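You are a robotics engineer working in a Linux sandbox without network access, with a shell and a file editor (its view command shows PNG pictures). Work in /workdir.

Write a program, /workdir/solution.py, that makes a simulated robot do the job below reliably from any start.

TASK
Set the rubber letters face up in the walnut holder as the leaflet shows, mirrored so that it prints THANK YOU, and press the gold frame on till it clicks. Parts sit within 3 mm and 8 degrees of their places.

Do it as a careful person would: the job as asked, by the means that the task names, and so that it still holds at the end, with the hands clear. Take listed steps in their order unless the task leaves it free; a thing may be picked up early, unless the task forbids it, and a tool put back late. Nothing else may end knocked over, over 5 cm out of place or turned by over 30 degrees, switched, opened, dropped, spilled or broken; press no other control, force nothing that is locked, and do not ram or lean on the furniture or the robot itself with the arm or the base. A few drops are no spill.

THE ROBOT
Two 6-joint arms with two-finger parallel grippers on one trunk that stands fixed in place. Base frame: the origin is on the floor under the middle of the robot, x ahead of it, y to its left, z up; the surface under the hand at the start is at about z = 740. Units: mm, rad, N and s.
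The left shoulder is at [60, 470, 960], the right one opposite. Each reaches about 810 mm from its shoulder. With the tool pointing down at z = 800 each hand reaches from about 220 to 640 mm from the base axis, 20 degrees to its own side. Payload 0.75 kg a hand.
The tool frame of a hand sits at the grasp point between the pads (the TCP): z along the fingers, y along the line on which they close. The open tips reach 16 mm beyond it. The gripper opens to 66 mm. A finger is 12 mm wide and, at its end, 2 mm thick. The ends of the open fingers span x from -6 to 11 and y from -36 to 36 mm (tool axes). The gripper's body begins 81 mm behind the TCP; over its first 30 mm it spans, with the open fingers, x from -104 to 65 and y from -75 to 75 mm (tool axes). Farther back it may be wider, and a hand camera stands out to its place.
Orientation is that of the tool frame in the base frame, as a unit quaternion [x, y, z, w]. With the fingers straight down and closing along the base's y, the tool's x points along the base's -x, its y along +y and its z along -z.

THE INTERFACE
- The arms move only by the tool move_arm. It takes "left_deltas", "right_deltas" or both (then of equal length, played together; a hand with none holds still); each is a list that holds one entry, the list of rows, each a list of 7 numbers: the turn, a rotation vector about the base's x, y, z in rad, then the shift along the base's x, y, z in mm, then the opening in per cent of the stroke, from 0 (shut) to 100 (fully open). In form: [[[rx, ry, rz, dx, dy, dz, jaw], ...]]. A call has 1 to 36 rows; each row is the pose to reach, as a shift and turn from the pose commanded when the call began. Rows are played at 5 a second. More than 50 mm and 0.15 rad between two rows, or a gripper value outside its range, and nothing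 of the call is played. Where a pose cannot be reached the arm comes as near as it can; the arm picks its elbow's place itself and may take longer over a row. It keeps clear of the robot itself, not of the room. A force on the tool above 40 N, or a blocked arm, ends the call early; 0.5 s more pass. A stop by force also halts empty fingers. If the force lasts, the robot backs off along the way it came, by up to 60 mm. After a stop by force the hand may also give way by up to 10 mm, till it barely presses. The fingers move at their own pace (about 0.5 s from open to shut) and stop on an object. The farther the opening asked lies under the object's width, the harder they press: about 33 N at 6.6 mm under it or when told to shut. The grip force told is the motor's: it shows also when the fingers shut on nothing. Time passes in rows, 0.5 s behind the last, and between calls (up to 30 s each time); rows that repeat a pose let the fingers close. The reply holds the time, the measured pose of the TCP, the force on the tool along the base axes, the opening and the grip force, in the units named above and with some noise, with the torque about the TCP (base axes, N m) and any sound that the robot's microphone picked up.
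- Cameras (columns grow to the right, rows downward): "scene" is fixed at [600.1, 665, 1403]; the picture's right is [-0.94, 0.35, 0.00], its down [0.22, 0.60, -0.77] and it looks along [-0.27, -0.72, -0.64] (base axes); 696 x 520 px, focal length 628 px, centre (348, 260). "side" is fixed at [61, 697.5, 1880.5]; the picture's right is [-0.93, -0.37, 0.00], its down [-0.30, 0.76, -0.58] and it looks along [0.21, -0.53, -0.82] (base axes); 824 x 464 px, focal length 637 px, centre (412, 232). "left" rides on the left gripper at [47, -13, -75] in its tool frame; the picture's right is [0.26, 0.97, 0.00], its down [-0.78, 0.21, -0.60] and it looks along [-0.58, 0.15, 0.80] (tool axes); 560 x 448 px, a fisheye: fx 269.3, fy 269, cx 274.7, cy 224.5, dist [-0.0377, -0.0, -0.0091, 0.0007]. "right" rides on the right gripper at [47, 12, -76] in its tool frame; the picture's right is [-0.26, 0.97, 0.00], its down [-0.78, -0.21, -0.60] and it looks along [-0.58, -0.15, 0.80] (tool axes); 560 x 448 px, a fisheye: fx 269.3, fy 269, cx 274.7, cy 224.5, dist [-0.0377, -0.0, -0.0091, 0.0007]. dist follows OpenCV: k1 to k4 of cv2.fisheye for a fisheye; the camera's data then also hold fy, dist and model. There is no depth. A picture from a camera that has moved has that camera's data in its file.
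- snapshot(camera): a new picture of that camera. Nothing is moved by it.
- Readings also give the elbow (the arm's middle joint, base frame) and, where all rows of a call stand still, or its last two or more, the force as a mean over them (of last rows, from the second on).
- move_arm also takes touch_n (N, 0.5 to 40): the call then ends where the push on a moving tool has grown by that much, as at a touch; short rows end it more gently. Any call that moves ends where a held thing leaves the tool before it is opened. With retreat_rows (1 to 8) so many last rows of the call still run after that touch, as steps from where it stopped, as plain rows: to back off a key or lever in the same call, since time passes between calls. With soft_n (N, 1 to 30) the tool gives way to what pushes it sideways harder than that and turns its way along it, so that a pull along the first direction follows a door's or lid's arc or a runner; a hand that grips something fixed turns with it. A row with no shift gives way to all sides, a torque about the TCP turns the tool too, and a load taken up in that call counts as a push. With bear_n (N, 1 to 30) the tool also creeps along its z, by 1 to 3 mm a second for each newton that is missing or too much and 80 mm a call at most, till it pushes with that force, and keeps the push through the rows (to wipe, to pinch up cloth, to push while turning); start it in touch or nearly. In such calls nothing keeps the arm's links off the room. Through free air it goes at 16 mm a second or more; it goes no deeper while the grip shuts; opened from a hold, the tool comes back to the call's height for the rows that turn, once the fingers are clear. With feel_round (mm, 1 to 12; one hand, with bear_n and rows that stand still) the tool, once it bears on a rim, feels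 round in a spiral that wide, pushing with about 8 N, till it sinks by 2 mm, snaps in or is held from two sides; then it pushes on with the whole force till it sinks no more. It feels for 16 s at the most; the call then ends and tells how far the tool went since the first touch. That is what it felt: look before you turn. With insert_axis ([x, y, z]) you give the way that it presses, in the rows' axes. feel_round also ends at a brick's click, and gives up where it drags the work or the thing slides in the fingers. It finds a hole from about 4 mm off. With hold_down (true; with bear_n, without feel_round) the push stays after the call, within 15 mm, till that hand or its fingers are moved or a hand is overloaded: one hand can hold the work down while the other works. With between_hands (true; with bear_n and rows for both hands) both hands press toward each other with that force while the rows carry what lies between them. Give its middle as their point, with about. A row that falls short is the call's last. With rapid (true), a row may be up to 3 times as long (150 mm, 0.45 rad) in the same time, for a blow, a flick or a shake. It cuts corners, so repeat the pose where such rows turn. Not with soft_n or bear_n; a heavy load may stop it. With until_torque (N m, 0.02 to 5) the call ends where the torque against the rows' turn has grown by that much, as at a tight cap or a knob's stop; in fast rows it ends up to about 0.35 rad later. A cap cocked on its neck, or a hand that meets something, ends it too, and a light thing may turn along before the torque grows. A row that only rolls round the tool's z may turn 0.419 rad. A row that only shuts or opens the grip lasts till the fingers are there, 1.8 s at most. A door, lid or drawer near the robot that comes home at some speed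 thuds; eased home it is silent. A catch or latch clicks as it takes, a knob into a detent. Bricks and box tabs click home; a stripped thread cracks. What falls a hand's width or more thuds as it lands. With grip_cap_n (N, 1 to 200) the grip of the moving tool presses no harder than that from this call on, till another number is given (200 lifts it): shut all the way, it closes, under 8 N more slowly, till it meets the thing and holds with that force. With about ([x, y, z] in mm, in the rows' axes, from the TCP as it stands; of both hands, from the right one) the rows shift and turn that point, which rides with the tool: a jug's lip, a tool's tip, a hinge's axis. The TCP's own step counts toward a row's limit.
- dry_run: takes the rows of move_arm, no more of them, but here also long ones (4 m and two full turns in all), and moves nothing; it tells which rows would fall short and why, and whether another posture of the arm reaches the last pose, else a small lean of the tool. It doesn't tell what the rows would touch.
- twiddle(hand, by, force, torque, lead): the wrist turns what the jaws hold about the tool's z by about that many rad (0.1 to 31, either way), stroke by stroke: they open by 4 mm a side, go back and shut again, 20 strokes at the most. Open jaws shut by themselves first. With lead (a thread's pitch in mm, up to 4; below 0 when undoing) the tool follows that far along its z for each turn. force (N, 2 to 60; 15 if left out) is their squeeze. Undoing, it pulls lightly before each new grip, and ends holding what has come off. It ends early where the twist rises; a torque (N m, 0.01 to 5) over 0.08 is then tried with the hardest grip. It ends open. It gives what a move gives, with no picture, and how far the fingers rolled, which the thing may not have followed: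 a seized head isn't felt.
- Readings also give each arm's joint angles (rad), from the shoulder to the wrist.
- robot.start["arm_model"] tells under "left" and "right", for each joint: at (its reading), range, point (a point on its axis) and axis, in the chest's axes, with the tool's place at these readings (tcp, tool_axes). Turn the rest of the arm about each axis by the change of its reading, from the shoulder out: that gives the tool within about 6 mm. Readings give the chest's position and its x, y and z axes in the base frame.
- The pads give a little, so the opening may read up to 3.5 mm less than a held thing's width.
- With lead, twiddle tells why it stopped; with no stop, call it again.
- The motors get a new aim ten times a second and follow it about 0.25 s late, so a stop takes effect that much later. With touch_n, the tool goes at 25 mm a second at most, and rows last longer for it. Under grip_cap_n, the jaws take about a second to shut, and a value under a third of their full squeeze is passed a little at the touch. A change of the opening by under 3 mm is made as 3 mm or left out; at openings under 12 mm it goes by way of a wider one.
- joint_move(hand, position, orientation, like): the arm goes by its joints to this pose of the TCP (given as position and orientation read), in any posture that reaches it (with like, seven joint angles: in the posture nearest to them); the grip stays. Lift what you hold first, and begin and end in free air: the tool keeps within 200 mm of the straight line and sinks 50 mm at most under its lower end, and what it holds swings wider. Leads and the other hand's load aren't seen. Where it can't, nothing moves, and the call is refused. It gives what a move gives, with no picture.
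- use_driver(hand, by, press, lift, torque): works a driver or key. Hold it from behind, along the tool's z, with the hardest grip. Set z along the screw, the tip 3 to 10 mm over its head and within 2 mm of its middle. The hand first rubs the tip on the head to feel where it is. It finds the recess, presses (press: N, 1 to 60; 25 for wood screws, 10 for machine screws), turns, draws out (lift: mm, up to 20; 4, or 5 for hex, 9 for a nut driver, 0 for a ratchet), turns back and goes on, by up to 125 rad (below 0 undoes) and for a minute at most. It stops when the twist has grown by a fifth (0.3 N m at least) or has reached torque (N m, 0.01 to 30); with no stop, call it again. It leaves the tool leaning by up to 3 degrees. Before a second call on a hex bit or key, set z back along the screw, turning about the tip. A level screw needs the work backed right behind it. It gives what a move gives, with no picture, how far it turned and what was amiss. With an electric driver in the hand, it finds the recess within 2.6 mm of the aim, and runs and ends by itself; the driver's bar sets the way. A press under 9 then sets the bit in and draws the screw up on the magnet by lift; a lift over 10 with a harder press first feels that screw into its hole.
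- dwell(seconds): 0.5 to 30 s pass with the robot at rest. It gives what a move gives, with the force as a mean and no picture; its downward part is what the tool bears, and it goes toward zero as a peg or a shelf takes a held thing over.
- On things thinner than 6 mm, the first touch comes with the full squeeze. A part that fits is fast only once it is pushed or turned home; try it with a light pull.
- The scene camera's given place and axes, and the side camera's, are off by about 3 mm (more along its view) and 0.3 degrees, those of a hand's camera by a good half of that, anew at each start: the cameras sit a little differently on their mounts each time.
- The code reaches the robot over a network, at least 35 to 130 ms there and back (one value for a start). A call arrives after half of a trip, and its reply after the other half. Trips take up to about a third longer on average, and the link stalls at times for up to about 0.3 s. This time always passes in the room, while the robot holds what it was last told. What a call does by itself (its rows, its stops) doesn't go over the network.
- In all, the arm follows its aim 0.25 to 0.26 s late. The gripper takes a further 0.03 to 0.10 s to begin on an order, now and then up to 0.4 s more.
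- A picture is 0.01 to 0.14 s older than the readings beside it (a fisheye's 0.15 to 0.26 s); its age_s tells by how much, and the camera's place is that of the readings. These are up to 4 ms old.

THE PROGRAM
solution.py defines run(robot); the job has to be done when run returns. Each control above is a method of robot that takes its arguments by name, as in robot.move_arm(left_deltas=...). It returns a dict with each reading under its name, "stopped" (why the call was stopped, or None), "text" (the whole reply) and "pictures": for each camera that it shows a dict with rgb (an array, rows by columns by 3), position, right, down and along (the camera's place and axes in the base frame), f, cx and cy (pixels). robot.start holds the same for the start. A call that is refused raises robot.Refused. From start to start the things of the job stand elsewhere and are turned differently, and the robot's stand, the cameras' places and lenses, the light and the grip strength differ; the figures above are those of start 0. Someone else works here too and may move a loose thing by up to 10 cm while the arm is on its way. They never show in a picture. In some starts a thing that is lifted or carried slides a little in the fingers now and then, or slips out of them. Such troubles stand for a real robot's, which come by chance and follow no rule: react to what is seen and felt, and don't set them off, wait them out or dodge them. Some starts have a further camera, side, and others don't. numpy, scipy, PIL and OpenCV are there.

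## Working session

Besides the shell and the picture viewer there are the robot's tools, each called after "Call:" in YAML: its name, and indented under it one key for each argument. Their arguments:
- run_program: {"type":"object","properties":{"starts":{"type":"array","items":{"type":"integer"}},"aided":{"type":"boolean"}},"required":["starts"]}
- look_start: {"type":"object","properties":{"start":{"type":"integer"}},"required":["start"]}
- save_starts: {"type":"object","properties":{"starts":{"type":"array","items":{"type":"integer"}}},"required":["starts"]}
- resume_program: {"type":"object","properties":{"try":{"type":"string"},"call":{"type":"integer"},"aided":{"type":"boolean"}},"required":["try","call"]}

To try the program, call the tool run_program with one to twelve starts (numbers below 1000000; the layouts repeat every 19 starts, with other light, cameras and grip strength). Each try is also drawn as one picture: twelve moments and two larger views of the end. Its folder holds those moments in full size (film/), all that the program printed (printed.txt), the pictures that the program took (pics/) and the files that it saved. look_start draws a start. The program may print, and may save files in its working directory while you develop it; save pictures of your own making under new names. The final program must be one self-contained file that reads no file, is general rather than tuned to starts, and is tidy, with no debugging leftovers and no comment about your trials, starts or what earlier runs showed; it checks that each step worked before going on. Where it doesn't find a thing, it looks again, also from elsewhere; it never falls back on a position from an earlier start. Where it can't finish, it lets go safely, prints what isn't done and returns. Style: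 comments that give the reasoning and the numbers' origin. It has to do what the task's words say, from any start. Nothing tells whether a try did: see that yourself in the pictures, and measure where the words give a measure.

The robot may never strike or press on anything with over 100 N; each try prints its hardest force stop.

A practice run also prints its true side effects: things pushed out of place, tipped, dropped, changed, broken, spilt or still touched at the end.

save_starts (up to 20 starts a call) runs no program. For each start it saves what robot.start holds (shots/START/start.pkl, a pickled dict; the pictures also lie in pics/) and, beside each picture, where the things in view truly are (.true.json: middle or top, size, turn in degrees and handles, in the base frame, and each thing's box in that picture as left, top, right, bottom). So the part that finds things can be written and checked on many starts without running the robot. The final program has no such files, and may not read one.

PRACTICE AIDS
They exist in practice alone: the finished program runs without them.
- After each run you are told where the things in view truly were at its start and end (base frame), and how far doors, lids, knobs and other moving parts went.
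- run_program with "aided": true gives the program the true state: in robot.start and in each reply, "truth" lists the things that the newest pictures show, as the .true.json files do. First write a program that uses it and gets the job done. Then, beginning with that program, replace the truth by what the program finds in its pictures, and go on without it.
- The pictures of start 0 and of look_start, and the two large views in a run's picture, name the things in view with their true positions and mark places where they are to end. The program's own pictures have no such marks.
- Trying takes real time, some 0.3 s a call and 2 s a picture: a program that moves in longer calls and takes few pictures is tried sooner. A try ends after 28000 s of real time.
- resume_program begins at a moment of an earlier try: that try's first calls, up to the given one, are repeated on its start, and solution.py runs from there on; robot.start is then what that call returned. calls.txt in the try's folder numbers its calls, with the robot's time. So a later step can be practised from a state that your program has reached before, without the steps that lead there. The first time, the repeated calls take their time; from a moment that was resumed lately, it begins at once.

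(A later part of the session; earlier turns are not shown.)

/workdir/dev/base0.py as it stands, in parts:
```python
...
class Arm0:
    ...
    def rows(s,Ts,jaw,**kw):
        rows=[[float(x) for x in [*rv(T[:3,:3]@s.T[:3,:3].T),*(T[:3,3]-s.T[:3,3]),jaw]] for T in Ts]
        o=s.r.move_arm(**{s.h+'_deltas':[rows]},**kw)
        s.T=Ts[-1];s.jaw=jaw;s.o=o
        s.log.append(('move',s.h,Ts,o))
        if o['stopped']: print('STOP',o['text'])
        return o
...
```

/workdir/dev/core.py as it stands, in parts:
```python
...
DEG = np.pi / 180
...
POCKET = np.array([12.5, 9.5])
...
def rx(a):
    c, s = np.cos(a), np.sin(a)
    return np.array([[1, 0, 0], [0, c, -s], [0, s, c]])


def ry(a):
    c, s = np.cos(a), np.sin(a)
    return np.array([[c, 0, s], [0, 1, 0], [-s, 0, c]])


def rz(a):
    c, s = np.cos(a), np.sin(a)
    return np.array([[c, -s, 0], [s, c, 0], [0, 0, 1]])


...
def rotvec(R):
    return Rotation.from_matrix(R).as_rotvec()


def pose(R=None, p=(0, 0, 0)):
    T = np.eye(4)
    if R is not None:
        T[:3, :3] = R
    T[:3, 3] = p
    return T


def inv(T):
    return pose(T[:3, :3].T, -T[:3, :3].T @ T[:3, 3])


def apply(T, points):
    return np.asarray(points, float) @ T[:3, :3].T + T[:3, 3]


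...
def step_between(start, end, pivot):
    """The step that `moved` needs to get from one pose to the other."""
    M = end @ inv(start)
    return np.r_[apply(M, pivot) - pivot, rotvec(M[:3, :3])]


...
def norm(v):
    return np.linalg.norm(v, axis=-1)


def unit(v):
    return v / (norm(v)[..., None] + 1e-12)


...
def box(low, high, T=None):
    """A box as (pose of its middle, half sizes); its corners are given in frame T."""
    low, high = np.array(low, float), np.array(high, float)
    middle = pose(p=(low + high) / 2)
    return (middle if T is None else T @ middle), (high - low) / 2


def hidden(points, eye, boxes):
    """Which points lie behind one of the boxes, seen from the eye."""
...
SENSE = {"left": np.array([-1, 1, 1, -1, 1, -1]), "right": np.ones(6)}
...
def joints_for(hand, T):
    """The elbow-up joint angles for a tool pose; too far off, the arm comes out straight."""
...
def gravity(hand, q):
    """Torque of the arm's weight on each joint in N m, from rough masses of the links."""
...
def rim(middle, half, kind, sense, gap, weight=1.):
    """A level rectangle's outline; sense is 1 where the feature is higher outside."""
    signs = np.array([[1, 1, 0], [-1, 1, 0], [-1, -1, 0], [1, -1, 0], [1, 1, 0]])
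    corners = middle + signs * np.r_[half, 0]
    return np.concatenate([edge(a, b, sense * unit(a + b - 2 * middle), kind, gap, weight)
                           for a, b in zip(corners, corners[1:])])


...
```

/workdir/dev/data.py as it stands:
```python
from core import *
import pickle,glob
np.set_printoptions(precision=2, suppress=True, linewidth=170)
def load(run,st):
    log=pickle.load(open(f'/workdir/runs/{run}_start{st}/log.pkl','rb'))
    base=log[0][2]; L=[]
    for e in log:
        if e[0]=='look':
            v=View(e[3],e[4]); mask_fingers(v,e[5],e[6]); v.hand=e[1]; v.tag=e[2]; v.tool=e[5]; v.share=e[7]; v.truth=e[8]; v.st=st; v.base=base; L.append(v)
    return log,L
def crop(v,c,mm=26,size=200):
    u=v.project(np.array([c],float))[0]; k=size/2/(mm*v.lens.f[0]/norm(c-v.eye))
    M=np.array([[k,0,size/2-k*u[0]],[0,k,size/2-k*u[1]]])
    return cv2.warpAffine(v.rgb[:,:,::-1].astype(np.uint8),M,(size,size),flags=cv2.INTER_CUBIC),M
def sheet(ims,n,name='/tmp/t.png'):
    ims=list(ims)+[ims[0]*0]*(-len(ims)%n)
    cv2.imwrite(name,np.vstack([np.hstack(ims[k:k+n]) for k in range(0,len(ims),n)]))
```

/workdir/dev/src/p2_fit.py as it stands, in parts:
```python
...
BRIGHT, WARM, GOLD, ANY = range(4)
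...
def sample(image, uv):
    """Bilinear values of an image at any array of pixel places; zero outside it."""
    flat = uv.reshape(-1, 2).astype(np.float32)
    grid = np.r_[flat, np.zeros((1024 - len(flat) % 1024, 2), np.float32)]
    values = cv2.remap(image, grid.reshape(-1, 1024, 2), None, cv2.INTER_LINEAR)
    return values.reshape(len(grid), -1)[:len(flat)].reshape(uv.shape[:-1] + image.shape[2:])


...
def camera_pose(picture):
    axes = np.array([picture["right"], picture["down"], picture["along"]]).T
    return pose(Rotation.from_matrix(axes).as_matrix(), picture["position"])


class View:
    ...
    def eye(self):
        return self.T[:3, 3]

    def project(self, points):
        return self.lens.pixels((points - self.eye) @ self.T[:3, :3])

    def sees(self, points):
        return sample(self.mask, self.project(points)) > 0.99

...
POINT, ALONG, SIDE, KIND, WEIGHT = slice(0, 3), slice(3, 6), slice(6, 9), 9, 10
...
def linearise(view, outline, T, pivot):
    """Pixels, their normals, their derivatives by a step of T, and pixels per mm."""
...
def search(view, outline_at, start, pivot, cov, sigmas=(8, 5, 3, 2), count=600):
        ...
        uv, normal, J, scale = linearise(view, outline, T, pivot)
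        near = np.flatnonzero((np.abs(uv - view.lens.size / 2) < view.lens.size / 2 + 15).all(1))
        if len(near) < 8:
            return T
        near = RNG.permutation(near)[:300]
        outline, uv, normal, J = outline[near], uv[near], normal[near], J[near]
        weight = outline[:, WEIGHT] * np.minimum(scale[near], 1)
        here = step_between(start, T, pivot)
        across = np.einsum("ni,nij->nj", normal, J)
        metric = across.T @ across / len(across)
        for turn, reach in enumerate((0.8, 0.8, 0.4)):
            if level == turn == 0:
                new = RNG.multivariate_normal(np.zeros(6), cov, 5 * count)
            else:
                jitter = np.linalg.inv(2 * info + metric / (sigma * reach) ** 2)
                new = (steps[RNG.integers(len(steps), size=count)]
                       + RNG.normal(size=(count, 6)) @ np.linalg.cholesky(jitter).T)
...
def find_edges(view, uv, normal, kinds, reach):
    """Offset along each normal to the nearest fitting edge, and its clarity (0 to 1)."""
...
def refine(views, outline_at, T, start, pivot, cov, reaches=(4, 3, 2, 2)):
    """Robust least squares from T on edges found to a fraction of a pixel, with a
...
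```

View /tmp/t.png

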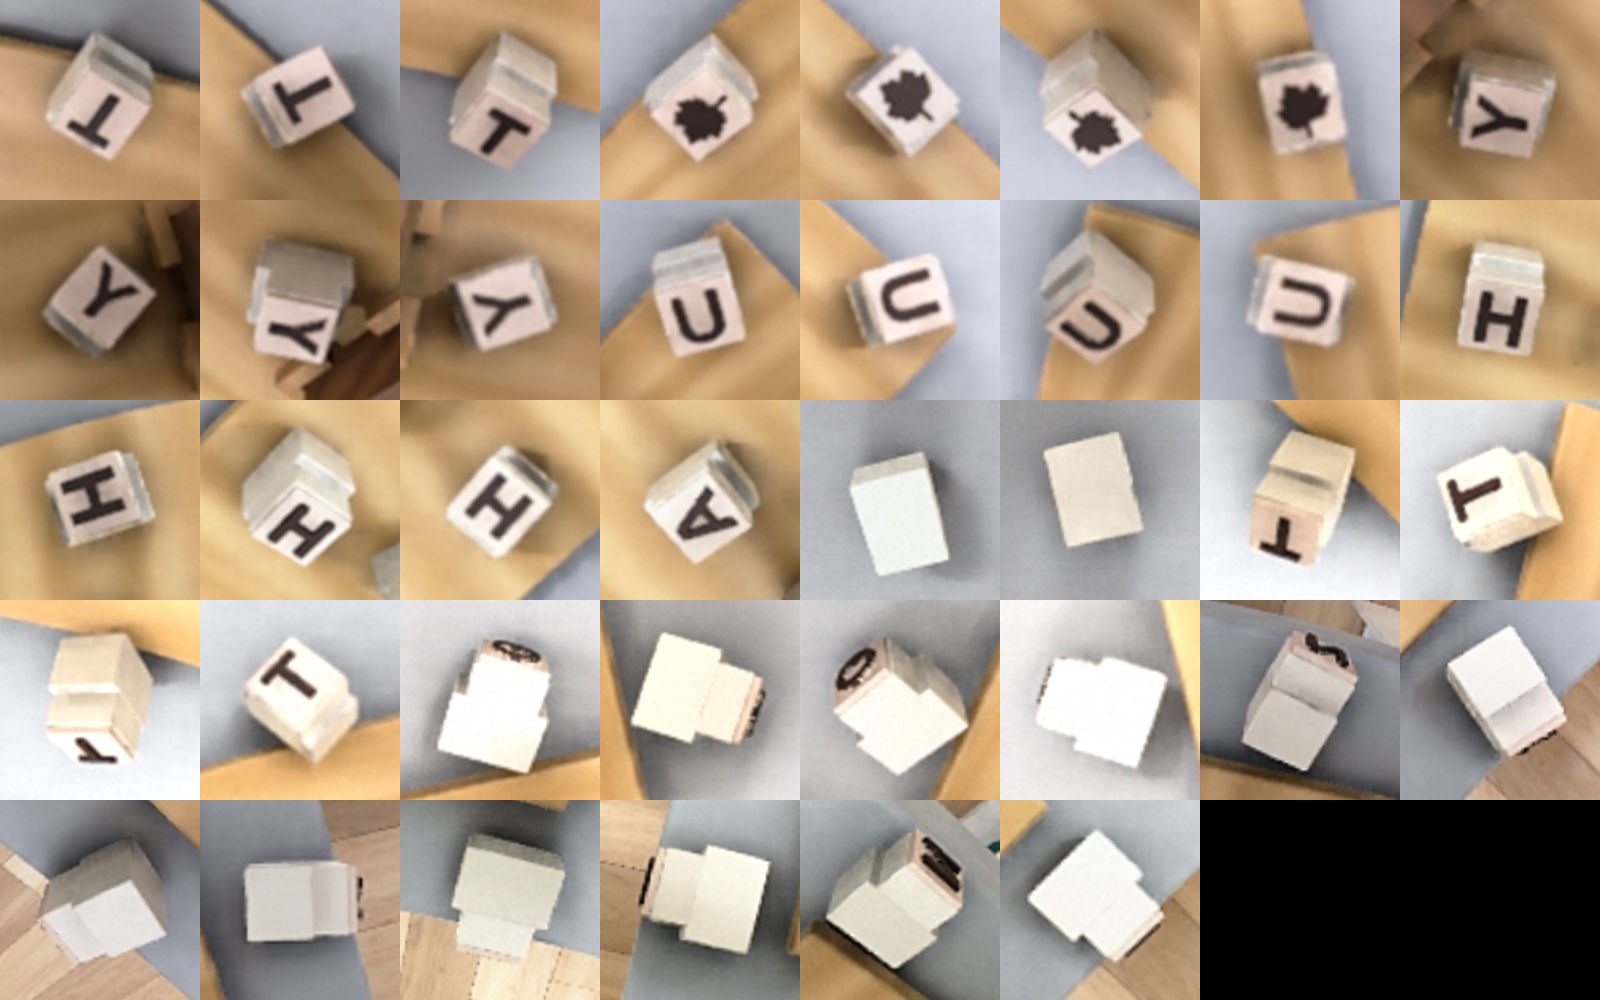

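```bash
cd /workdir/dev; cat > b0.py <<'E'
from data import *
def edges_all(low,high,eye,gap,skip_bottom=False,crease=0.5):
    ends=np.array([low,high],float);rows=[]
    for axis in range(3):
        i,j=(axis+1)%3,(axis+2)%3
        for a,b in ((0,0),(0,1),(1,0),(1,1)):
            start,out=ends[0].copy(),np.zeros(3)
            start[i],start[j],out[i],out[j]=ends[a,i],ends[b,j],2*a-1,2*b-1
            end=start.copy();end[axis]=high[axis]
            facing=(eye-start)*out>0
            if skip_bottom and out[2]<0: continue
            n=4
            if facing[i] or facing[j]:
                s=(np.arange(n)+.7)/(n+.4); al=unit(end-start)
                rows.append(np.c_[start+s[:,None]*(end-start),np.tile(np.r_[al,out,ANY,1. if facing[i]!=facing[j] else crease],(n,1))])
    return np.concatenate(rows)
G=np.array([9,12,16,8.5,9,26.5])
def outl(G,eye,G0=None):
    def raw(G): return np.r_[edges_all([-G[0],-G[1],0],G[:3],eye0,2),edges_all([-G[3],-G[4],G[2]],G[3:6],eye0,2,True)]
    eye0=eye; G0=G if G0 is None else G0
    o0=raw(G0); bx=[box([-G0[0]+.1,-G0[1]+.1,.1],G0[:3]-.1),box([-G0[3]+.1,-G0[4]+.1,G0[2]],G0[3:6]-.1)]
    o=raw(G)
    if len(o)!=len(o0): o=o0
    return o[~hidden(o0[:,:3],eye,bx)]
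items=[]
for st in (12,6,2,15,4,9):
    log,L=load('006',st)
    for n in {v.tag for v in L if 'block' in v.tag}:
        V=[v for v in L if v.tag==n]; t=V[-1].truth[n]; c=apply(V[0].base,t['centre'])
        if norm(np.array(V[0].truth[n]['centre'])-t['centre'])>3 or t['tilt'] not in (0,90): continue
        if t['tilt']==0: Rs=[rz(t['yaw']*DEG)]
        else: Rs=[rz(a*15*DEG)@(ry(np.pi/2) if abs(c[2]-9)<1.1 or abs(c[2]-19)<1.1 else rx(np.pi/2)) for a in range(24)]
        best=None
        for R in Rs:
            T0=pose(R,c-R@[0,0,14]); cov=np.diag([1,1,.3,.005,.005,.05])**2 if t['tilt']==0 else np.diag([1.5,1.5,.4,.01,.01,.2])**2
            f=refine(V,lambda T,e:outl(G,apply(inv(T),e)),T0,T0,c,cov,(5,4,3,2))
            if best is None or f.share>best.share: best=f
        items.append((st,n,t['tilt'],V,best.T,c,best.share))
for lying in (0,90):
  G=np.array([9,12,16,8.5,9,26.5])
  for it in range(4):
    HH=np.eye(6)*.5;bb=np.zeros(6)
    for st,n,tilt,V,T,c,sh in items:
        if tilt!=lying: continue
        cov=np.diag([1,1,.3,.004,.004,.03])**2
        for v in V:
            f=refine([v],lambda T,e:outl(G,apply(inv(T),e)),T,T,c,cov,(3,2)); e=apply(inv(f.T),v.eye)
            o=outl(G,e); uv,nn,J,sc=linearise(v,o,f.T,c); off,cl=find_edges(v,uv,nn,o[:,KIND].astype(int),2.5)
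            A=np.einsum('ni,nij->nj',nn,J);w=cl/(1+(off/1)**2)**2*o[:,WEIGHT]
            B=np.stack([((v.project(apply(f.T,outl(G+d*.01,e,G)[:,:3]))-uv)*nn).sum(1)/.01 for d in np.eye(6)],1)
            P=np.linalg.inv(cov);Haa=(A.T*w)@A+P;Hab=(A.T*w)@B;K=np.linalg.solve(Haa,Hab).T
            HH+=(B.T*w)@B-K@Hab;bb+=(B.T*w)@off-K@((A.T*w)@off-P@step_between(T,f.T,c))
    G=G+np.linalg.solve(HH,bb);print(lying,G,np.sqrt(np.diag(np.linalg.inv(HH))))
print([(i[0],i[1][7],round(i[6],2)) for i in items if i[2]])
pickle.dump([(st,n,tilt,T,c) for st,n,tilt,V,T,c,sh in items],open('blocks0.pkl','wb'))
ims=[]
for st,n,tilt,V,T,c,sh in items:
    if tilt:
        for v in V:
            im,M=crop(v,c,24,300)
            f=refine([v],lambda T,e:outl(G,apply(inv(T),e)),T,T,c,cov,(3,2))
            for u in v.project(apply(f.T,outl(G,apply(inv(f.T),v.eye))[:,:3])): cv2.circle(im,tuple(np.round(M@np.r_[u,1]).astype(int).tolist()),1,(0,0,255),-1)
            ims.append(im)
sheet(ims,4)
E
python3 b0.py
```

```text
0 [ 9.   11.97 16.21  8.63  8.94 26.51] [0.02 0.02 0.14 0.02 0.02 0.08]
0 [ 8.97 11.95 16.37  8.72  8.9  26.49] [0.02 0.02 0.14 0.02 0.02 0.08]
0 [ 8.93 11.95 16.45  8.79  8.88 26.46] [0.02 0.02 0.14 0.02 0.02 0.08]
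0 [ 8.9  11.96 16.46  8.84  8.87 26.42] [0.02 0.02 0.13 0.02 0.02 0.08]
90 [ 8.92 12.01 15.94  8.69  9.   26.59] [0.08 0.06 0.15 0.11 0.07 0.13]
90 [ 8.91 12.02 15.88  8.77  8.99 26.67] [0.08 0.06 0.14 0.1  0.07 0.12]
90 [ 8.91 12.02 15.82  8.8   8.99 26.75] [0.08 0.06 0.14 0.09 0.07 0.12]
90 [ 8.91 12.01 15.78  8.81  8.98 26.83] [0.08 0.06 0.14 0.09 0.07 0.12]
[(2, 'o', np.float64(0.4)), (4, 'n', np.float64(0.51)), (9, 'n', np.float64(0.45))]
```

View /tmp/t.png

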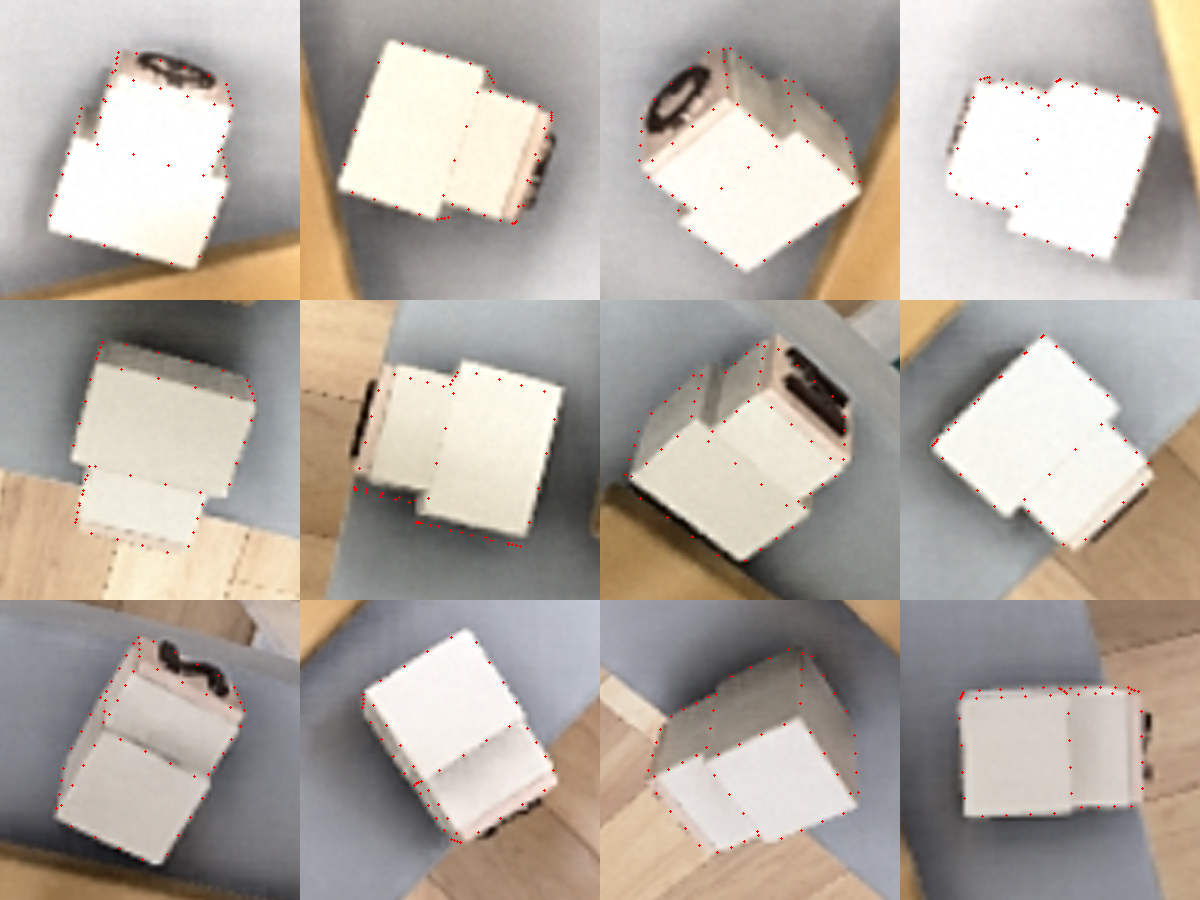

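```bash
cd /workdir/dev; cat > b1.py <<'E'
from data import *
items=pickle.load(open('blocks0.pkl','rb'))
names=['letter t block','letter h block','letter a block','letter n block','letter k block','maple leaf block','letter y block','letter o block','letter u block']
g=(np.arange(200)+.5)/10-10
P=np.stack([*np.meshgrid(g,-g),np.full((200,200),27.25)],-1)
acc={n:[] for n in names}
for st in (12,6,2,15,4,9):
    log,L=load('006',st)
    for s,n,tilt,T,c in items:
        if s!=st or tilt: continue
        for v in L:
            if v.tag!=n: continue
            e=unit(apply(inv(T),v.eye)-[0,0,27])
            if e[2]<0.88: continue
            im=sample(v.rgb,v.project(apply(T,P))).mean(-1)
            lo,hi=np.percentile(im[20:-20,20:-20],[5,80])
            acc[n].append(np.clip((hi-im)/(hi-lo),0,1).astype(np.float32))
out=[];M={}
for n in names:
    m=np.mean(acc[n],0)
    for it in range(3):
        al=[];ws=[]
        for im in acc[n]:
            W=np.eye(2,3,dtype=np.float32); mask=np.zeros((200,200),np.uint8); mask[18:-18,18:-18]=1
            try: cc,W=cv2.findTransformECC(m,im,W,cv2.MOTION_EUCLIDEAN,(3,50,1e-4),mask,5)
            except Exception: continue
            al.append(cv2.warpAffine(im,W,(200,200),flags=cv2.INTER_LINEAR|cv2.WARP_INVERSE_MAP))
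        m=np.mean(al,0)
    M[n]=m; print(n,len(al))
    im=cv2.cvtColor(cv2.resize((255-m*255).astype(np.uint8),None,fx=2,fy=2),cv2.COLOR_GRAY2BGR)
    for k in range(0,400,40): 
        im[k,::2]=(255,100,0) if k!=200 else (0,0,255); im[::2,k]=(255,100,0) if k!=200 else (0,0,255)
    cs,_=cv2.findContours((cv2.resize(m,None,fx=2,fy=2)>.5).astype(np.uint8),cv2.RETR_LIST,cv2.CHAIN_APPROX_NONE); cv2.drawContours(im,cs,-1,(0,200,0),1)
    out.append(im)
pickle.dump(M,open('glyphs0.pkl','wb'))
sheet(out,3)
E
python3 b1.py
```

```text
letter t block 14
letter h block 18
letter a block 18
letter n block 9
letter k block 15
maple leaf block 18
letter y block 0/workdir/dev/b1.py:17: RuntimeWarning: invalid value encountered in divide
  acc[n].append(np.clip((hi-im)/(hi-lo),0,1).astype(np.float32))
numpy/_core/fromnumeric.py:3860: RuntimeWarning: Mean of empty slice.
  return _methods._mean(a, axis=axis, dtype=dtype,
numpy/_core/_methods.py:144: RuntimeWarning: invalid value encountered in scalar divide
  ret = ret.dtype.type(ret / rcount)
/workdir/dev/b1.py:30: RuntimeWarning: invalid value encountered in cast
  im=cv2.cvtColor(cv2.resize((255-m*255).astype(np.uint8),None,fx=2,fy=2),cv2.COLOR_GRAY2BGR)
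Traceback (most recent call last):
  File "/workdir/dev/b1.py", line 30, in <module>
    im=cv2.cvtColor(cv2.resize((255-m*255).astype(np.uint8),None,fx=2,fy=2),cv2.COLOR_GRAY2BGR)
                    ~~~~~~~~~~^^^^^^^^^^^^^^^^^^^^^^^^^^^^^^^^^^^^^^^^^^^^^
cv2.error: OpenCV(4.12.0) :-1: error: (-5:Bad argument) in function 'resize'
> Overload resolution failed:
>  - src is not a numpy array, neither a scalar
>  - Expected Ptr<cv::UMat> for argument 'src'
```

View /tmp/t.png

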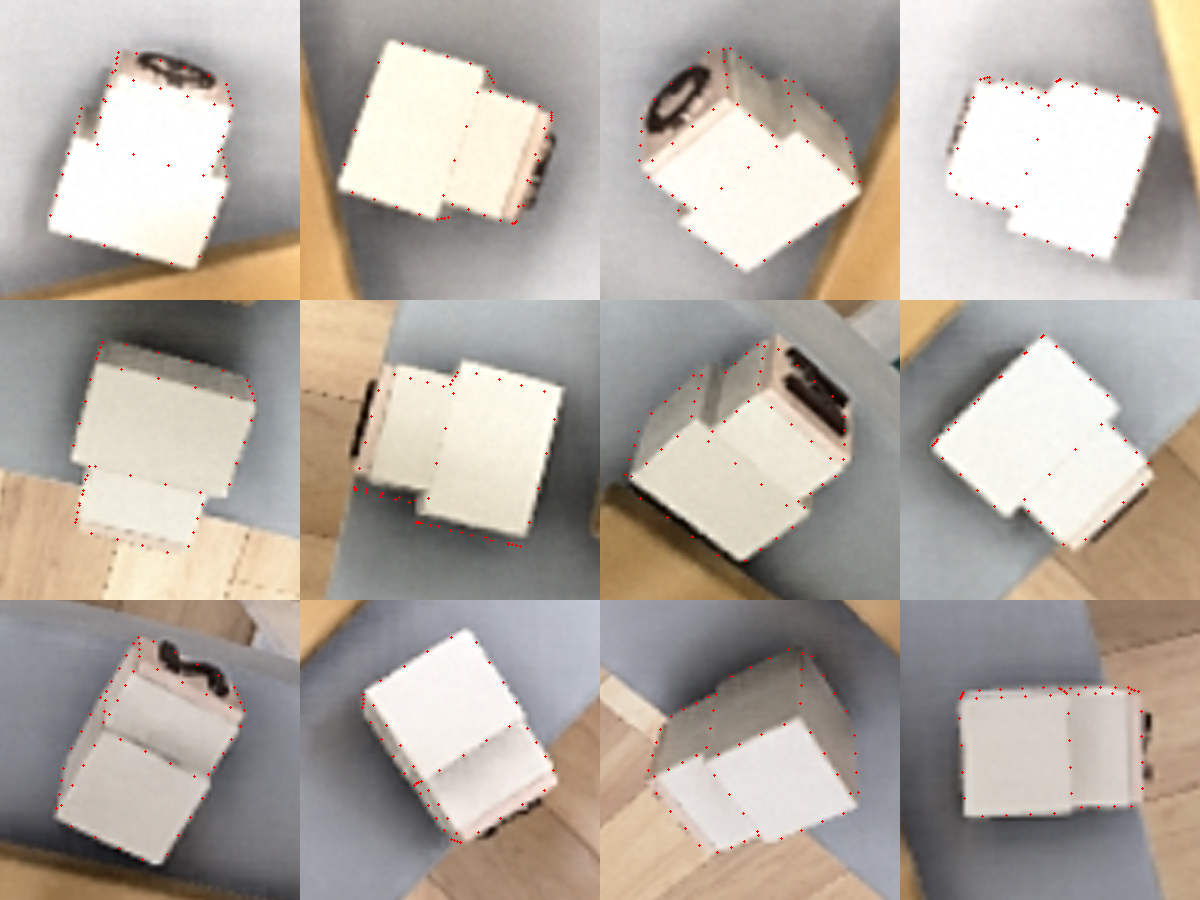

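```bash
cd /workdir/dev; sed -i 's/            acc\[n\].append(np.clip/            if hi-lo>40: acc[n].append(np.clip/' b1.py; python3 b1.py
```

```text
letter t block 14
letter h block 18
letter a block 18
letter n block 9
letter k block 15
maple leaf block 18
letter y block 15
letter o block 14
letter u block 17
```

View /tmp/t.png

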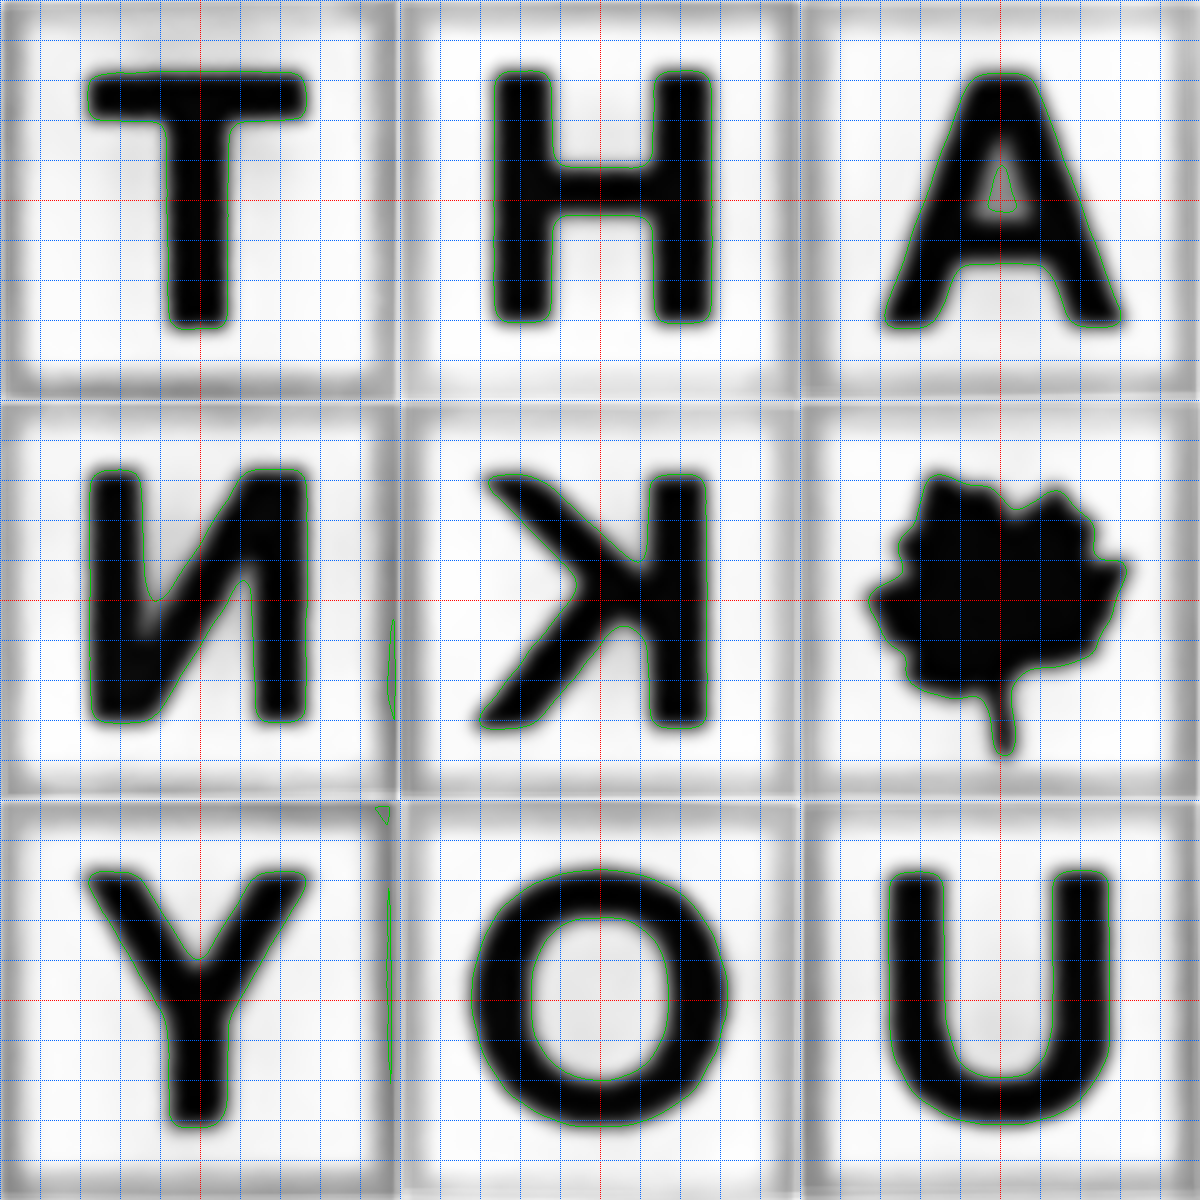

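```bash
cd /workdir/dev; cat > l0.py <<'E'
from data import *
G=np.array([96,27*DEG,297,210,0.])
def sheet_pose(G): return pose(ry(G[1]),[-G[0],0,G[4]])
def outl(G):
    T=sheet_pose(G);c=apply(T,[[0,-G[3],0],[0,G[3],0],[0,G[3],G[2]],[0,-G[3],G[2]],[0,-G[3],0]]);m=c[:4].mean(0)
    rows=[]
    for a,b in zip(c,c[1:]):
        s=(np.arange(40)+.5)/40; rows.append(np.c_[a+s[:,None]*(b-a),np.tile(np.r_[unit(b-a),unit(m-(a+b)/2),ANY,1],(40,1))])
    return np.concatenate(rows)
items=[]
for st in (12,6,2,15,4,9):
    log,L=load('006',st); t=L[-1].truth['leaflet']; c=apply(L[0].base,t['centre']); T=pose(rz((t['yaw']+90)*DEG),[c[0],c[1],0]); print(st,t['centre'],t['size'],c)
    items.append(([v for v in L if v.tag in('survey','start')],T))
for it in range(8):
    reach=12 if it<3 else 6 if it<6 else 3
    HH=np.diag([.01,30,.01,.01,.01]);bb=np.zeros(5)
    for V,T in items:
        for v in V:
            o=outl(G);m=v.sees(apply(T,o[:,:3]))
            if m.sum()<5: continue
            o=o[m];uv,nn,J,sc=linearise(v,o,T,np.zeros(3)); off,cl=find_edges(v,uv,nn,o[:,KIND].astype(int),reach)
            w=cl/(1+(off/(reach*.5))**2)**2
            B=np.stack([((v.project(apply(T,outl(G+d*.001)[m,:3]))-uv)*nn).sum(1)/.001 for d in np.eye(5)],1)
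            HH+=(B.T*w)@B;bb+=(B.T*w)@off
    G=G+np.linalg.solve(HH,bb);print(G/[1,DEG,1,1,1])
ims=[]
yy,zz=np.meshgrid(np.linspace(230,-230,920),np.linspace(310,-20,660))
for V,T in items[:2]:
    P=apply(T@sheet_pose(G),np.stack([0*yy,yy,zz],-1)); best=np.zeros(yy.shape);im=np.zeros(yy.shape+(3,))
    log,L=load('006',V[0].st)
    for v in L:
        uv=v.project(P); q=v.sees(P)*np.abs((v.eye-P[0,0])@(T@sheet_pose(G))[:3,0])/norm(P-v.eye)**3*((P-v.eye)@v.T[:3,2]>0)
        m=q>best; im[m]=sample(v.rgb,uv)[m]; best=np.maximum(best,q)
    ims.append(im[:,:,::-1].astype(np.uint8))
sheet(ims,1)
M=pickle.load(open('glyphs0.pkl','rb'))
for n,m in M.items():
    m=m.copy();m[:15]=0;m[-15:]=0;m[:,:15]=0;m[:,-15:]=0
    cs,_=cv2.findContours((cv2.resize(m,None,fx=2,fy=2)>.5).astype(np.uint8),cv2.RETR_LIST,cv2.CHAIN_APPROX_NONE)
    if 'leaf' in n: print([tuple(np.round([(p[0]+.5)/20-10,10-(p[1]+.5)/20],1).tolist()) for p in cv2.approxPolyDP(cs[0],7,True)[:,0]])
E
python3 l0.py
```

```text
12 [660.0, -137.0, 873.0] [420.0, 193.0, 265.0] [240. -72. 133.]
6 [685.0, -26.0, 873.0] [420.0, 193.0, 265.0] [265. -61. 133.]
2 [669.0, -90.0, 873.0] [420.0, 193.0, 265.0] [249.  25. 133.]
15 [701.0, -49.0, 873.0] [420.0, 193.0, 265.0] [281. -84. 133.]
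4 [662.0, -134.0, 873.0] [420.0, 193.0, 265.0] [242. -69. 133.]
9 [686.0, -141.0, 873.0] [420.0, 193.0, 265.0] [266. -76. 133.]
[ 96.94  29.84 292.84 210.78   4.67]
[ 96.34  30.29 291.99 210.94   5.67]
[ 96.32  30.45 292.01 210.98   5.8 ]
[ 96.31  30.14 291.7  210.88   5.8 ]
[ 96.28  30.01 291.59 210.85   5.77]
[ 96.27  29.97 291.56 210.84   5.77]
[ 96.29  29.92 291.52 210.77   5.79]
[ 96.29  29.89 291.5  210.75   5.79]
[(-3.1, 6.3), (-5.1, 2.8), (-4.9, 1.4), (-6.6, -0.2), (-4.8, -2.8), (-4.5, -4.1), (-1.0, -4.9), (-0.3, -7.4), (0.4, -7.8), (0.7, -4.2), (1.5, -3.5), (4.6, -2.7), (6.3, 1.5), (4.7, 2.3), (4.6, 3.8), (3.0, 5.4), (0.7, 4.5), (-0.5, 5.6)]
```

View /tmp/t.png

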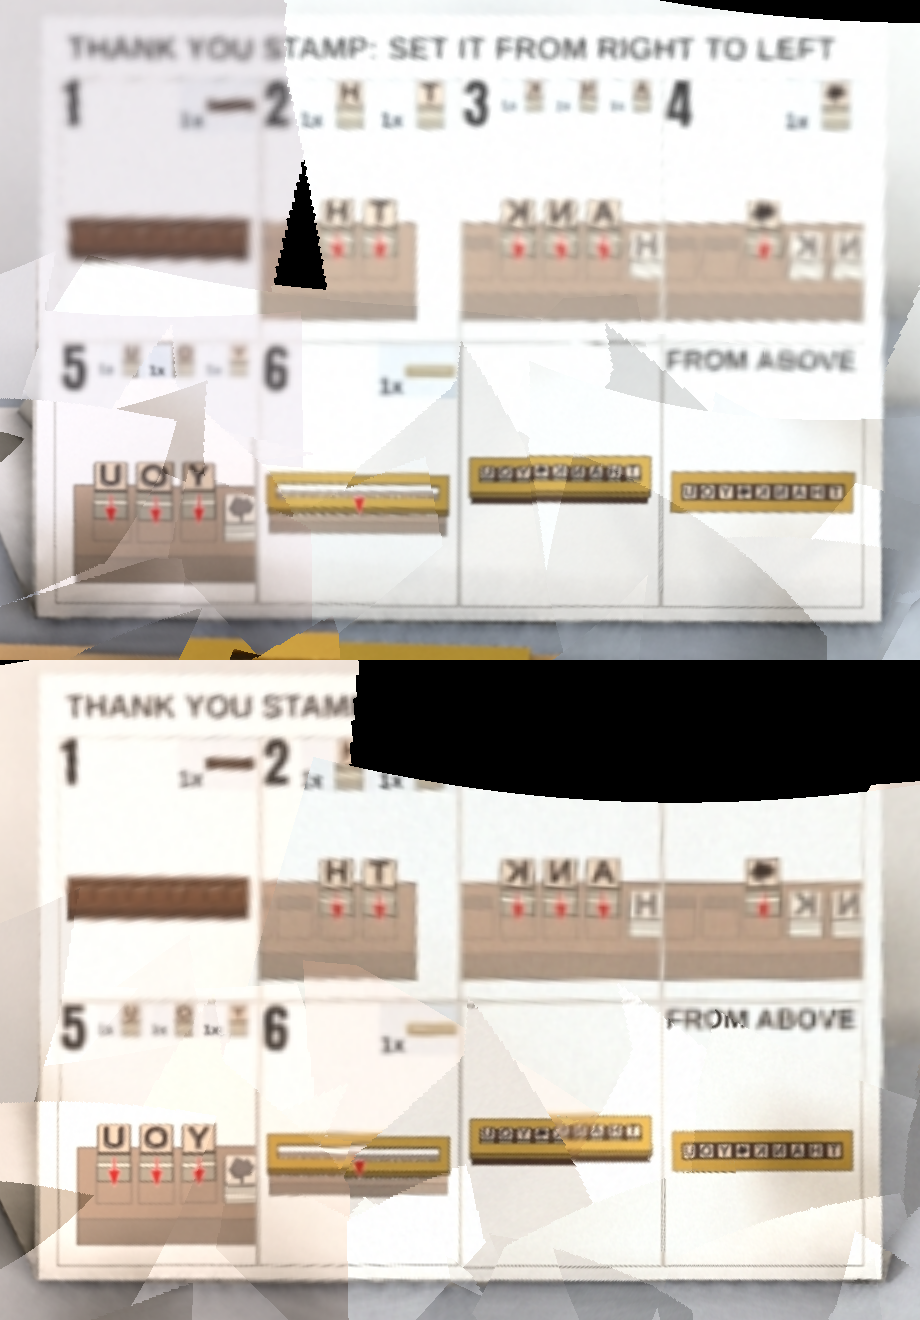

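```bash
cd /workdir/dev; cat > f2.py <<'E'
from data import *
ims=[];C=[]
for st in (12,6,2,15,4,9):
    log,L=load('006',st)
    for v in L:
        for y in (-100,100):
            c=np.array([85,y,24.])
            if v.sees(c+np.array([[0,0,0],[25,15,0],[-25,15,0],[25,-15,0],[-25,-15,0]])).all(): C.append((norm(v.eye-c),v,c))
C.sort(key=lambda x:x[0])
for d,v,c in C[:6]: ims.append(crop(v,c,45,400)[0])
C=[]
for st in (12,6,2,15,4,9):
    log,L=load('006',st)
    for v in L:
        for y in (-92,92):
            c=np.array([0,y,40.])
            if v.sees(c+np.array([[0,0,0],[25,15,0],[-25,15,0],[25,-15,0],[-25,-15,0]])).all(): C.append((norm(v.eye-c),v,c))
C.sort(key=lambda x:x[0])
for d,v,c in C[:6]: 
    im,M=crop(v,c,36,400); im=(255*(im/255)**.6).astype(np.uint8)
    for u in v.project(rim(c-[0,0,16],POCKET,0,1,2)[:,:3]): cv2.circle(im,tuple(np.round(M@np.r_[u,1]).astype(int).tolist()),1,(0,255,0),-1)
    ims.append(im)
sheet(ims,4)
E
python3 f2.py
```

```text
(no output)
```

View /tmp/t.png

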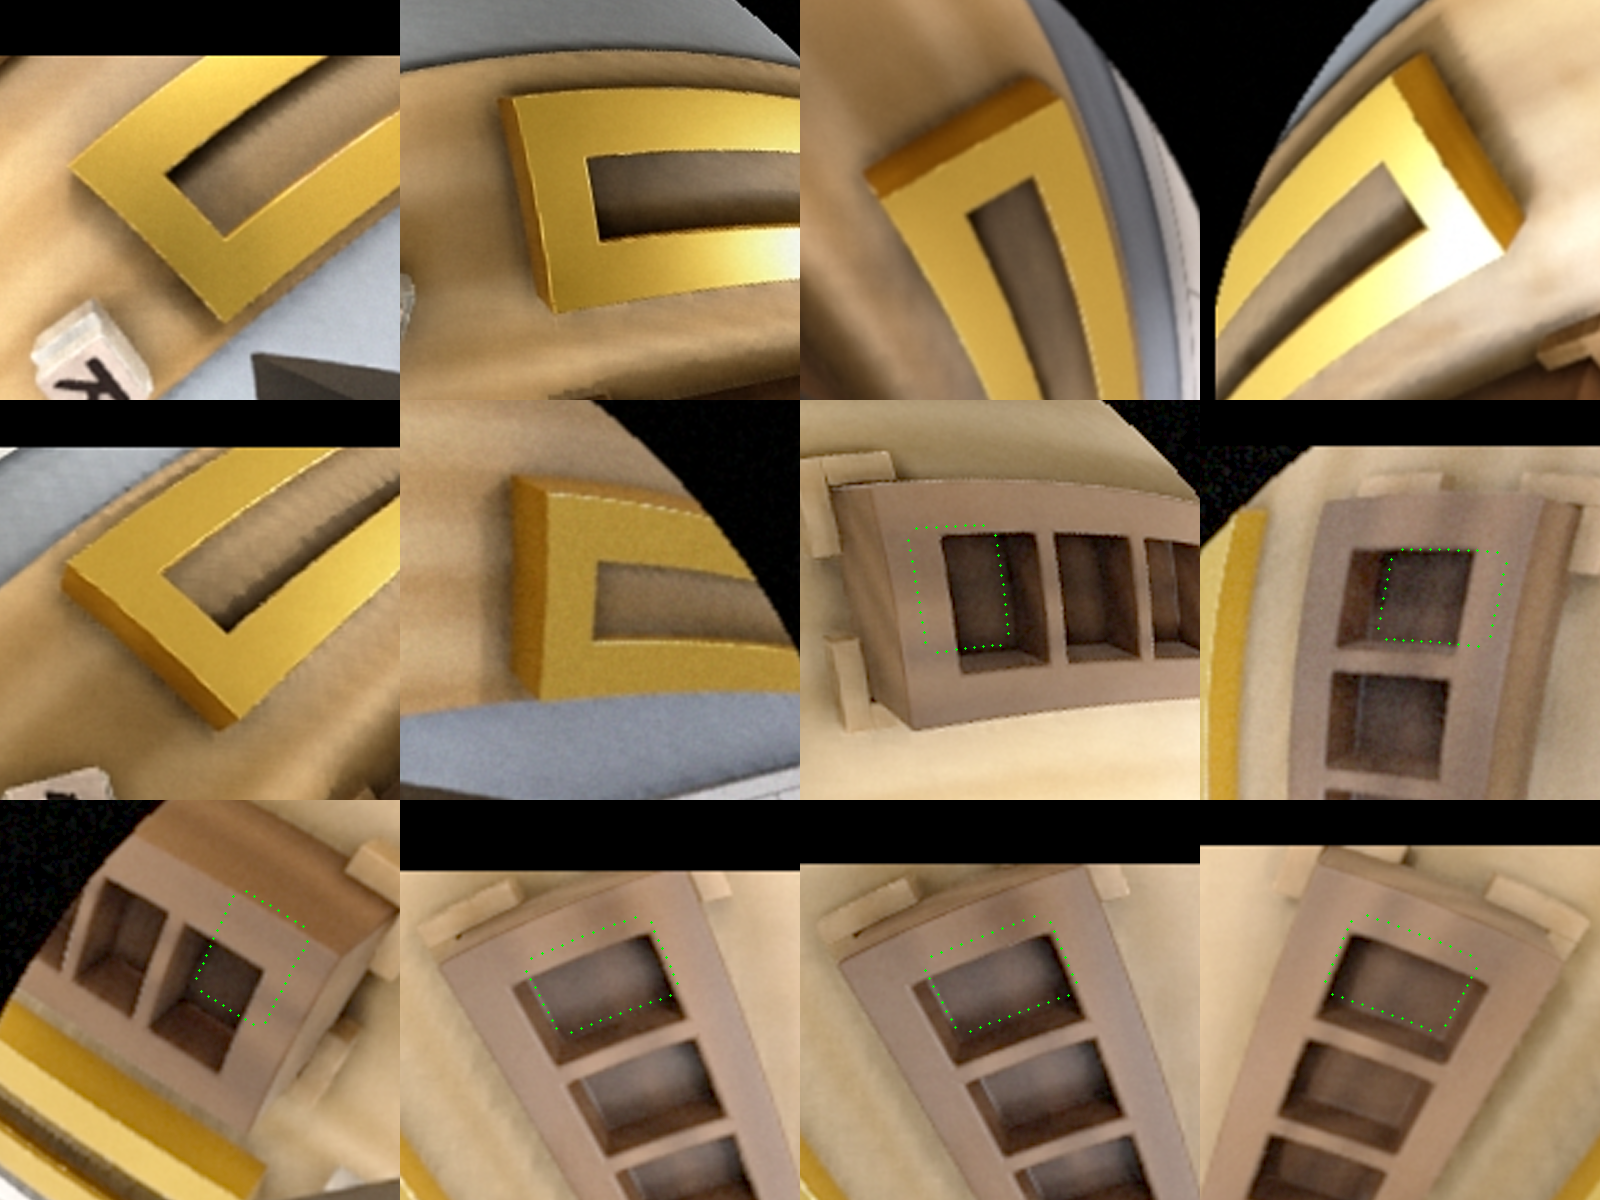

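```bash
cd /workdir/dev; cat > k1.py <<'E'
from data import *
R=[]
for i,st in enumerate((12,6,2,15,4,9)):
    log=pickle.load(open(f'/workdir/runs/006_start{st}/log.pkl','rb'))
    for e in log:
        if e[0]=='play':
            _,h,q0,goals,aim,q,way,o=e
            g=np.r_[[q0],goals]; d=g[-1]-g[max(0,len(g)-3)]
            R.append(np.r_[2*i+(h=='right'),way,(q-aim)*1e3,gravity(h,q),d*1e3])
R=np.array(R)
for j in range(6):
    m=np.abs(R[:,19+j])>8
    A=np.c_[np.ones(m.sum()),-R[m,1+j],R[m,13+j],-R[m,1+j]*np.abs(R[m,13+j])]; y=R[m,7+j]
    x=np.linalg.lstsq(A,y,rcond=None)[0]; r=y-A@x
    print(j,m.sum(),x,'res',r.std().round(1),'load',R[:,13+j].min().round(2),R[:,13+j].max().round(2))
    print('   up  ',np.array([np.mean(r[(R[m,0]==k)&(R[m,1+j]>0)]) for k in range(12)]).round(1))
    print('   down',np.array([np.mean(r[(R[m,0]==k)&(R[m,1+j]<0)]) for k in range(12)]).round(1))
G=np.array([25,115,10,102,24.])
def outl(G):
    rows=[]
    for half,s in ((G[:2],-1),(G[2:4],-1)):
        c=np.array([[1,1,0],[-1,1,0],[-1,-1,0],[1,-1,0],[1,1,0]])*np.r_[half,0]+[0,0,G[4]]
        for a,b in zip(c,c[1:]):
            n=40 if abs(a[1]-b[1])>1 else 8;s=(np.arange(n)+1)/(n+1); rows.append(np.c_[a+s[:,None]*(b-a),np.tile(np.r_[unit(b-a),unit((a+b)*[1,1,0]),ANY,1],(n,1))])
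    return np.concatenate(rows)
V=[v for st in (12,6,2,15,4,9) for v in load('006',st)[1] if v.share>.6]
T=pose(p=[85,0,0])
for it in range(3):
    HH=np.eye(5)*.1;bb=np.zeros(5)
    for v in V:
        o=outl(G);m=v.sees(apply(T,o[:,:3]))&(norm(apply(T,o[:,:3])-v.eye)<220)
        if m.sum()<30: continue
        o=o[m];uv,nn,J,sc=linearise(v,o,T,np.zeros(3)); off,cl=find_edges(v,uv,nn,o[:,KIND].astype(int),2.5); w=cl/(1+(off/1)**2)**2
        B=np.stack([((v.project(apply(T,outl(G+d*.001)[m,:3]))-uv)*nn).sum(1)/.001 for d in np.eye(5)],1)
        HH+=(B.T*w)@B;bb+=(B.T*w)@off
    G=G+np.linalg.solve(HH,bb);print(G)
E
python3 k1.py
```

```text
0 53 [-0.16  2.27  0.    0.  ] res 2.8 load 0.0 0.0
   up   [-0.4  0.3 -1.3  0.5  2.5  0.5 -1.6 -2.6  2.7 -0.8  0.3 -1.7]
   down [ 0.6 -1.8  1.9  0.3  3.7 -0.5  0.9 -0.6  0.6 -0.5 -1.8  1.1]
1 270 [2.71 8.06 2.91 1.73] res 2.9 load 2.71 9.83
   up   [ 0.3 -0.6  0.4 -0.5  1.4  1.9  0.3 -1.4 -1.9  0.4  0.3  0. ]
   down [-0.9 -3.3 -1.2  1.3 -0.6 -2.7  2.5 -3.4  3.   1.1  0.   5. ]
2 272 [-1.78  6.59  2.2   0.04] res 4.4 load 2.16 4.16
   up   [ 0.3  2.  -0.3  1.5 -1.7 -1.4 -3.3  3.9  1.1 -0.  -1.3 -2. ]
   down [ 0.8 -2.6  0.6  0.7 -2.1 -0.5 -1.5  0.4  0.   1.8  3.  -0.7]
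3 106 [-0.06  1.79  5.01  1.52] res 4.1 load -0.31 0.3
   up   [-1.2  1.  -1.4  1.7  nan -1.3 -2.1  1.9 -0.3  3.1  4.9 -1.6]
   down [ 1.   0.1  3.6  0.1 -3.5  0.4 -1.6 -1.2 -2.1 -1.9 -0.1  3.6]
4 248 [ 0.29  3.46  1.61 -1.75] res 3.7 load -0.36 0.35
   up   [-3.2  nan -1.7  0.7  2.7  3.7  nan  nan  1.8 -1.6  nan -2.4]
   down [-0.5 -0.  -0.1 -1.4 -0.3  0.7  2.3 -2.7  0.1 -0.6 -0.4  2.1]
5 216 [-0.13  3.18  0.    0.  ] res 5.3 load -0.0 0.0
   up   [-0.1 -2.3 -1.3 -1.1  3.9  0.9  2.5 -1.7  3.2 -1.6  0.3 -2.6]
   down [ 1.8 -2.6  2.3 -0.6  3.2  1.1  2.3 -2.2 -0.6 -3.3 -2.6  0.4]
[ 24.95 115.13   9.81 101.99  24.42]
[ 24.96 115.19   9.72 102.    24.59]
[ 24.97 115.21   9.68 102.01  24.66]
numpy/_core/fromnumeric.py:3860: RuntimeWarning: Mean of empty slice.
  return _methods._mean(a, axis=axis, dtype=dtype,
numpy/_core/_methods.py:144: RuntimeWarning: invalid value encountered in scalar divide
  ret = ret.dtype.type(ret / rcount)
```

```bash
cd /workdir/dev; cat > k2.py <<'E'
from data import *
np.set_printoptions(precision=3)
log=pickle.load(open(f'/workdir/runs/006_start12/log.pkl','rb'))
O=[e[-1] for e in log if e[0]=='play' and e[1]=='right'][10:]
p=np.array([o['left_position'] for o in O]);r=np.array([o['left_orientation'] for o in O]);q=np.array([o['left_joint angles'] for o in O])
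print(p[:4],r[:4],q[:4]); print(np.diff(p,axis=0).std(0)/1.41,np.diff(r,axis=0).std(0)/1.41*2e3,np.diff(q,axis=0).std(0)/1.41*1e3)
pic=[e for e in log if e[0]=='look'][5][3]; print({k:v for k,v in pic.items() if k!='rgb'})
d=[];c=[]
for st in (12,6,2):
  log=pickle.load(open(f'/workdir/runs/006_start{st}/log.pkl','rb'));cc=[]
  for a,b in zip(log,log[1:]+[None]):
    if a[0]=='play':
        h=a[1];o=a[-1];T=pose(Rotation.from_quat(o[h+'_orientation']).as_matrix(),o[h+'_position'])
        d.append(joints_for(h,T)-np.delete(o[h+'_joint angles'],2)*SENSE[h])
        if b and b[0]=='look' and h=='left':
            M=inv(T)@camera_pose(b[3]); cc.append(np.r_[M[:3,3],rotvec(M[:3,:3])*1e3])
  print(np.mean(cc,0),np.std(cc,0))
print(np.mean(d,0)*1e3,np.std(d,0)*1e3)
E
python3 k2.py
```

```text
[[ 283.2  377.5 1005. ]
 [ 283.   377.5 1005.2]
 [ 283.   377.5 1005.2]
 [ 283.   377.5 1005.4]] [[ 0.257  0.966 -0.038  0.005]
 [ 0.258  0.965 -0.038  0.006]
 [ 0.258  0.965 -0.038  0.006]
 [ 0.258  0.965 -0.038  0.007]] [[ 0.332 -0.382  0.     2.143  0.077  1.367 -0.206]
 [ 0.332 -0.384  0.     2.143  0.077  1.367 -0.206]
 [ 0.332 -0.384  0.     2.143  0.077  1.367 -0.206]
 [ 0.332 -0.384  0.     2.143  0.077  1.367 -0.206]]
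[0.045 0.    0.076] [0.501 0.343 0.    0.554] [0.    0.484 0.    0.    0.    0.    0.   ]
{'position': array([406.9,  73.8, 908.3]), 'right': array([ 0.948,  0.285, -0.142]), 'down': array([ 0.263, -0.448,  0.855]), 'along': array([ 0.18 , -0.847, -0.499]), 'f': 269.3, 'cx': 274.7, 'cy': 224.5, 'fy': 269.0, 'dist': array([-0.038, -0.   , -0.009,  0.001]), 'model': 'fisheye', 'age_s': 0.188}
[  30.081  -34.571  -75.615 -544.952 -414.599 1264.695] [77.048 98.487  1.335  5.376 14.584  3.144]
[  37.167  -27.878  -73.669 -542.66  -418.356 1266.961] [48.681 75.017 10.113  3.657  1.67  14.179]
[  27.07   -40.188  -78.543 -541.594 -416.379 1264.194] [ 83.003 114.581  11.434  10.006  10.385   0.882]
[ 0.093 -0.136  0.287 -0.227 -0.387  0.213] [0.728 0.881 1.159 1.486 1.439 1.813]
```

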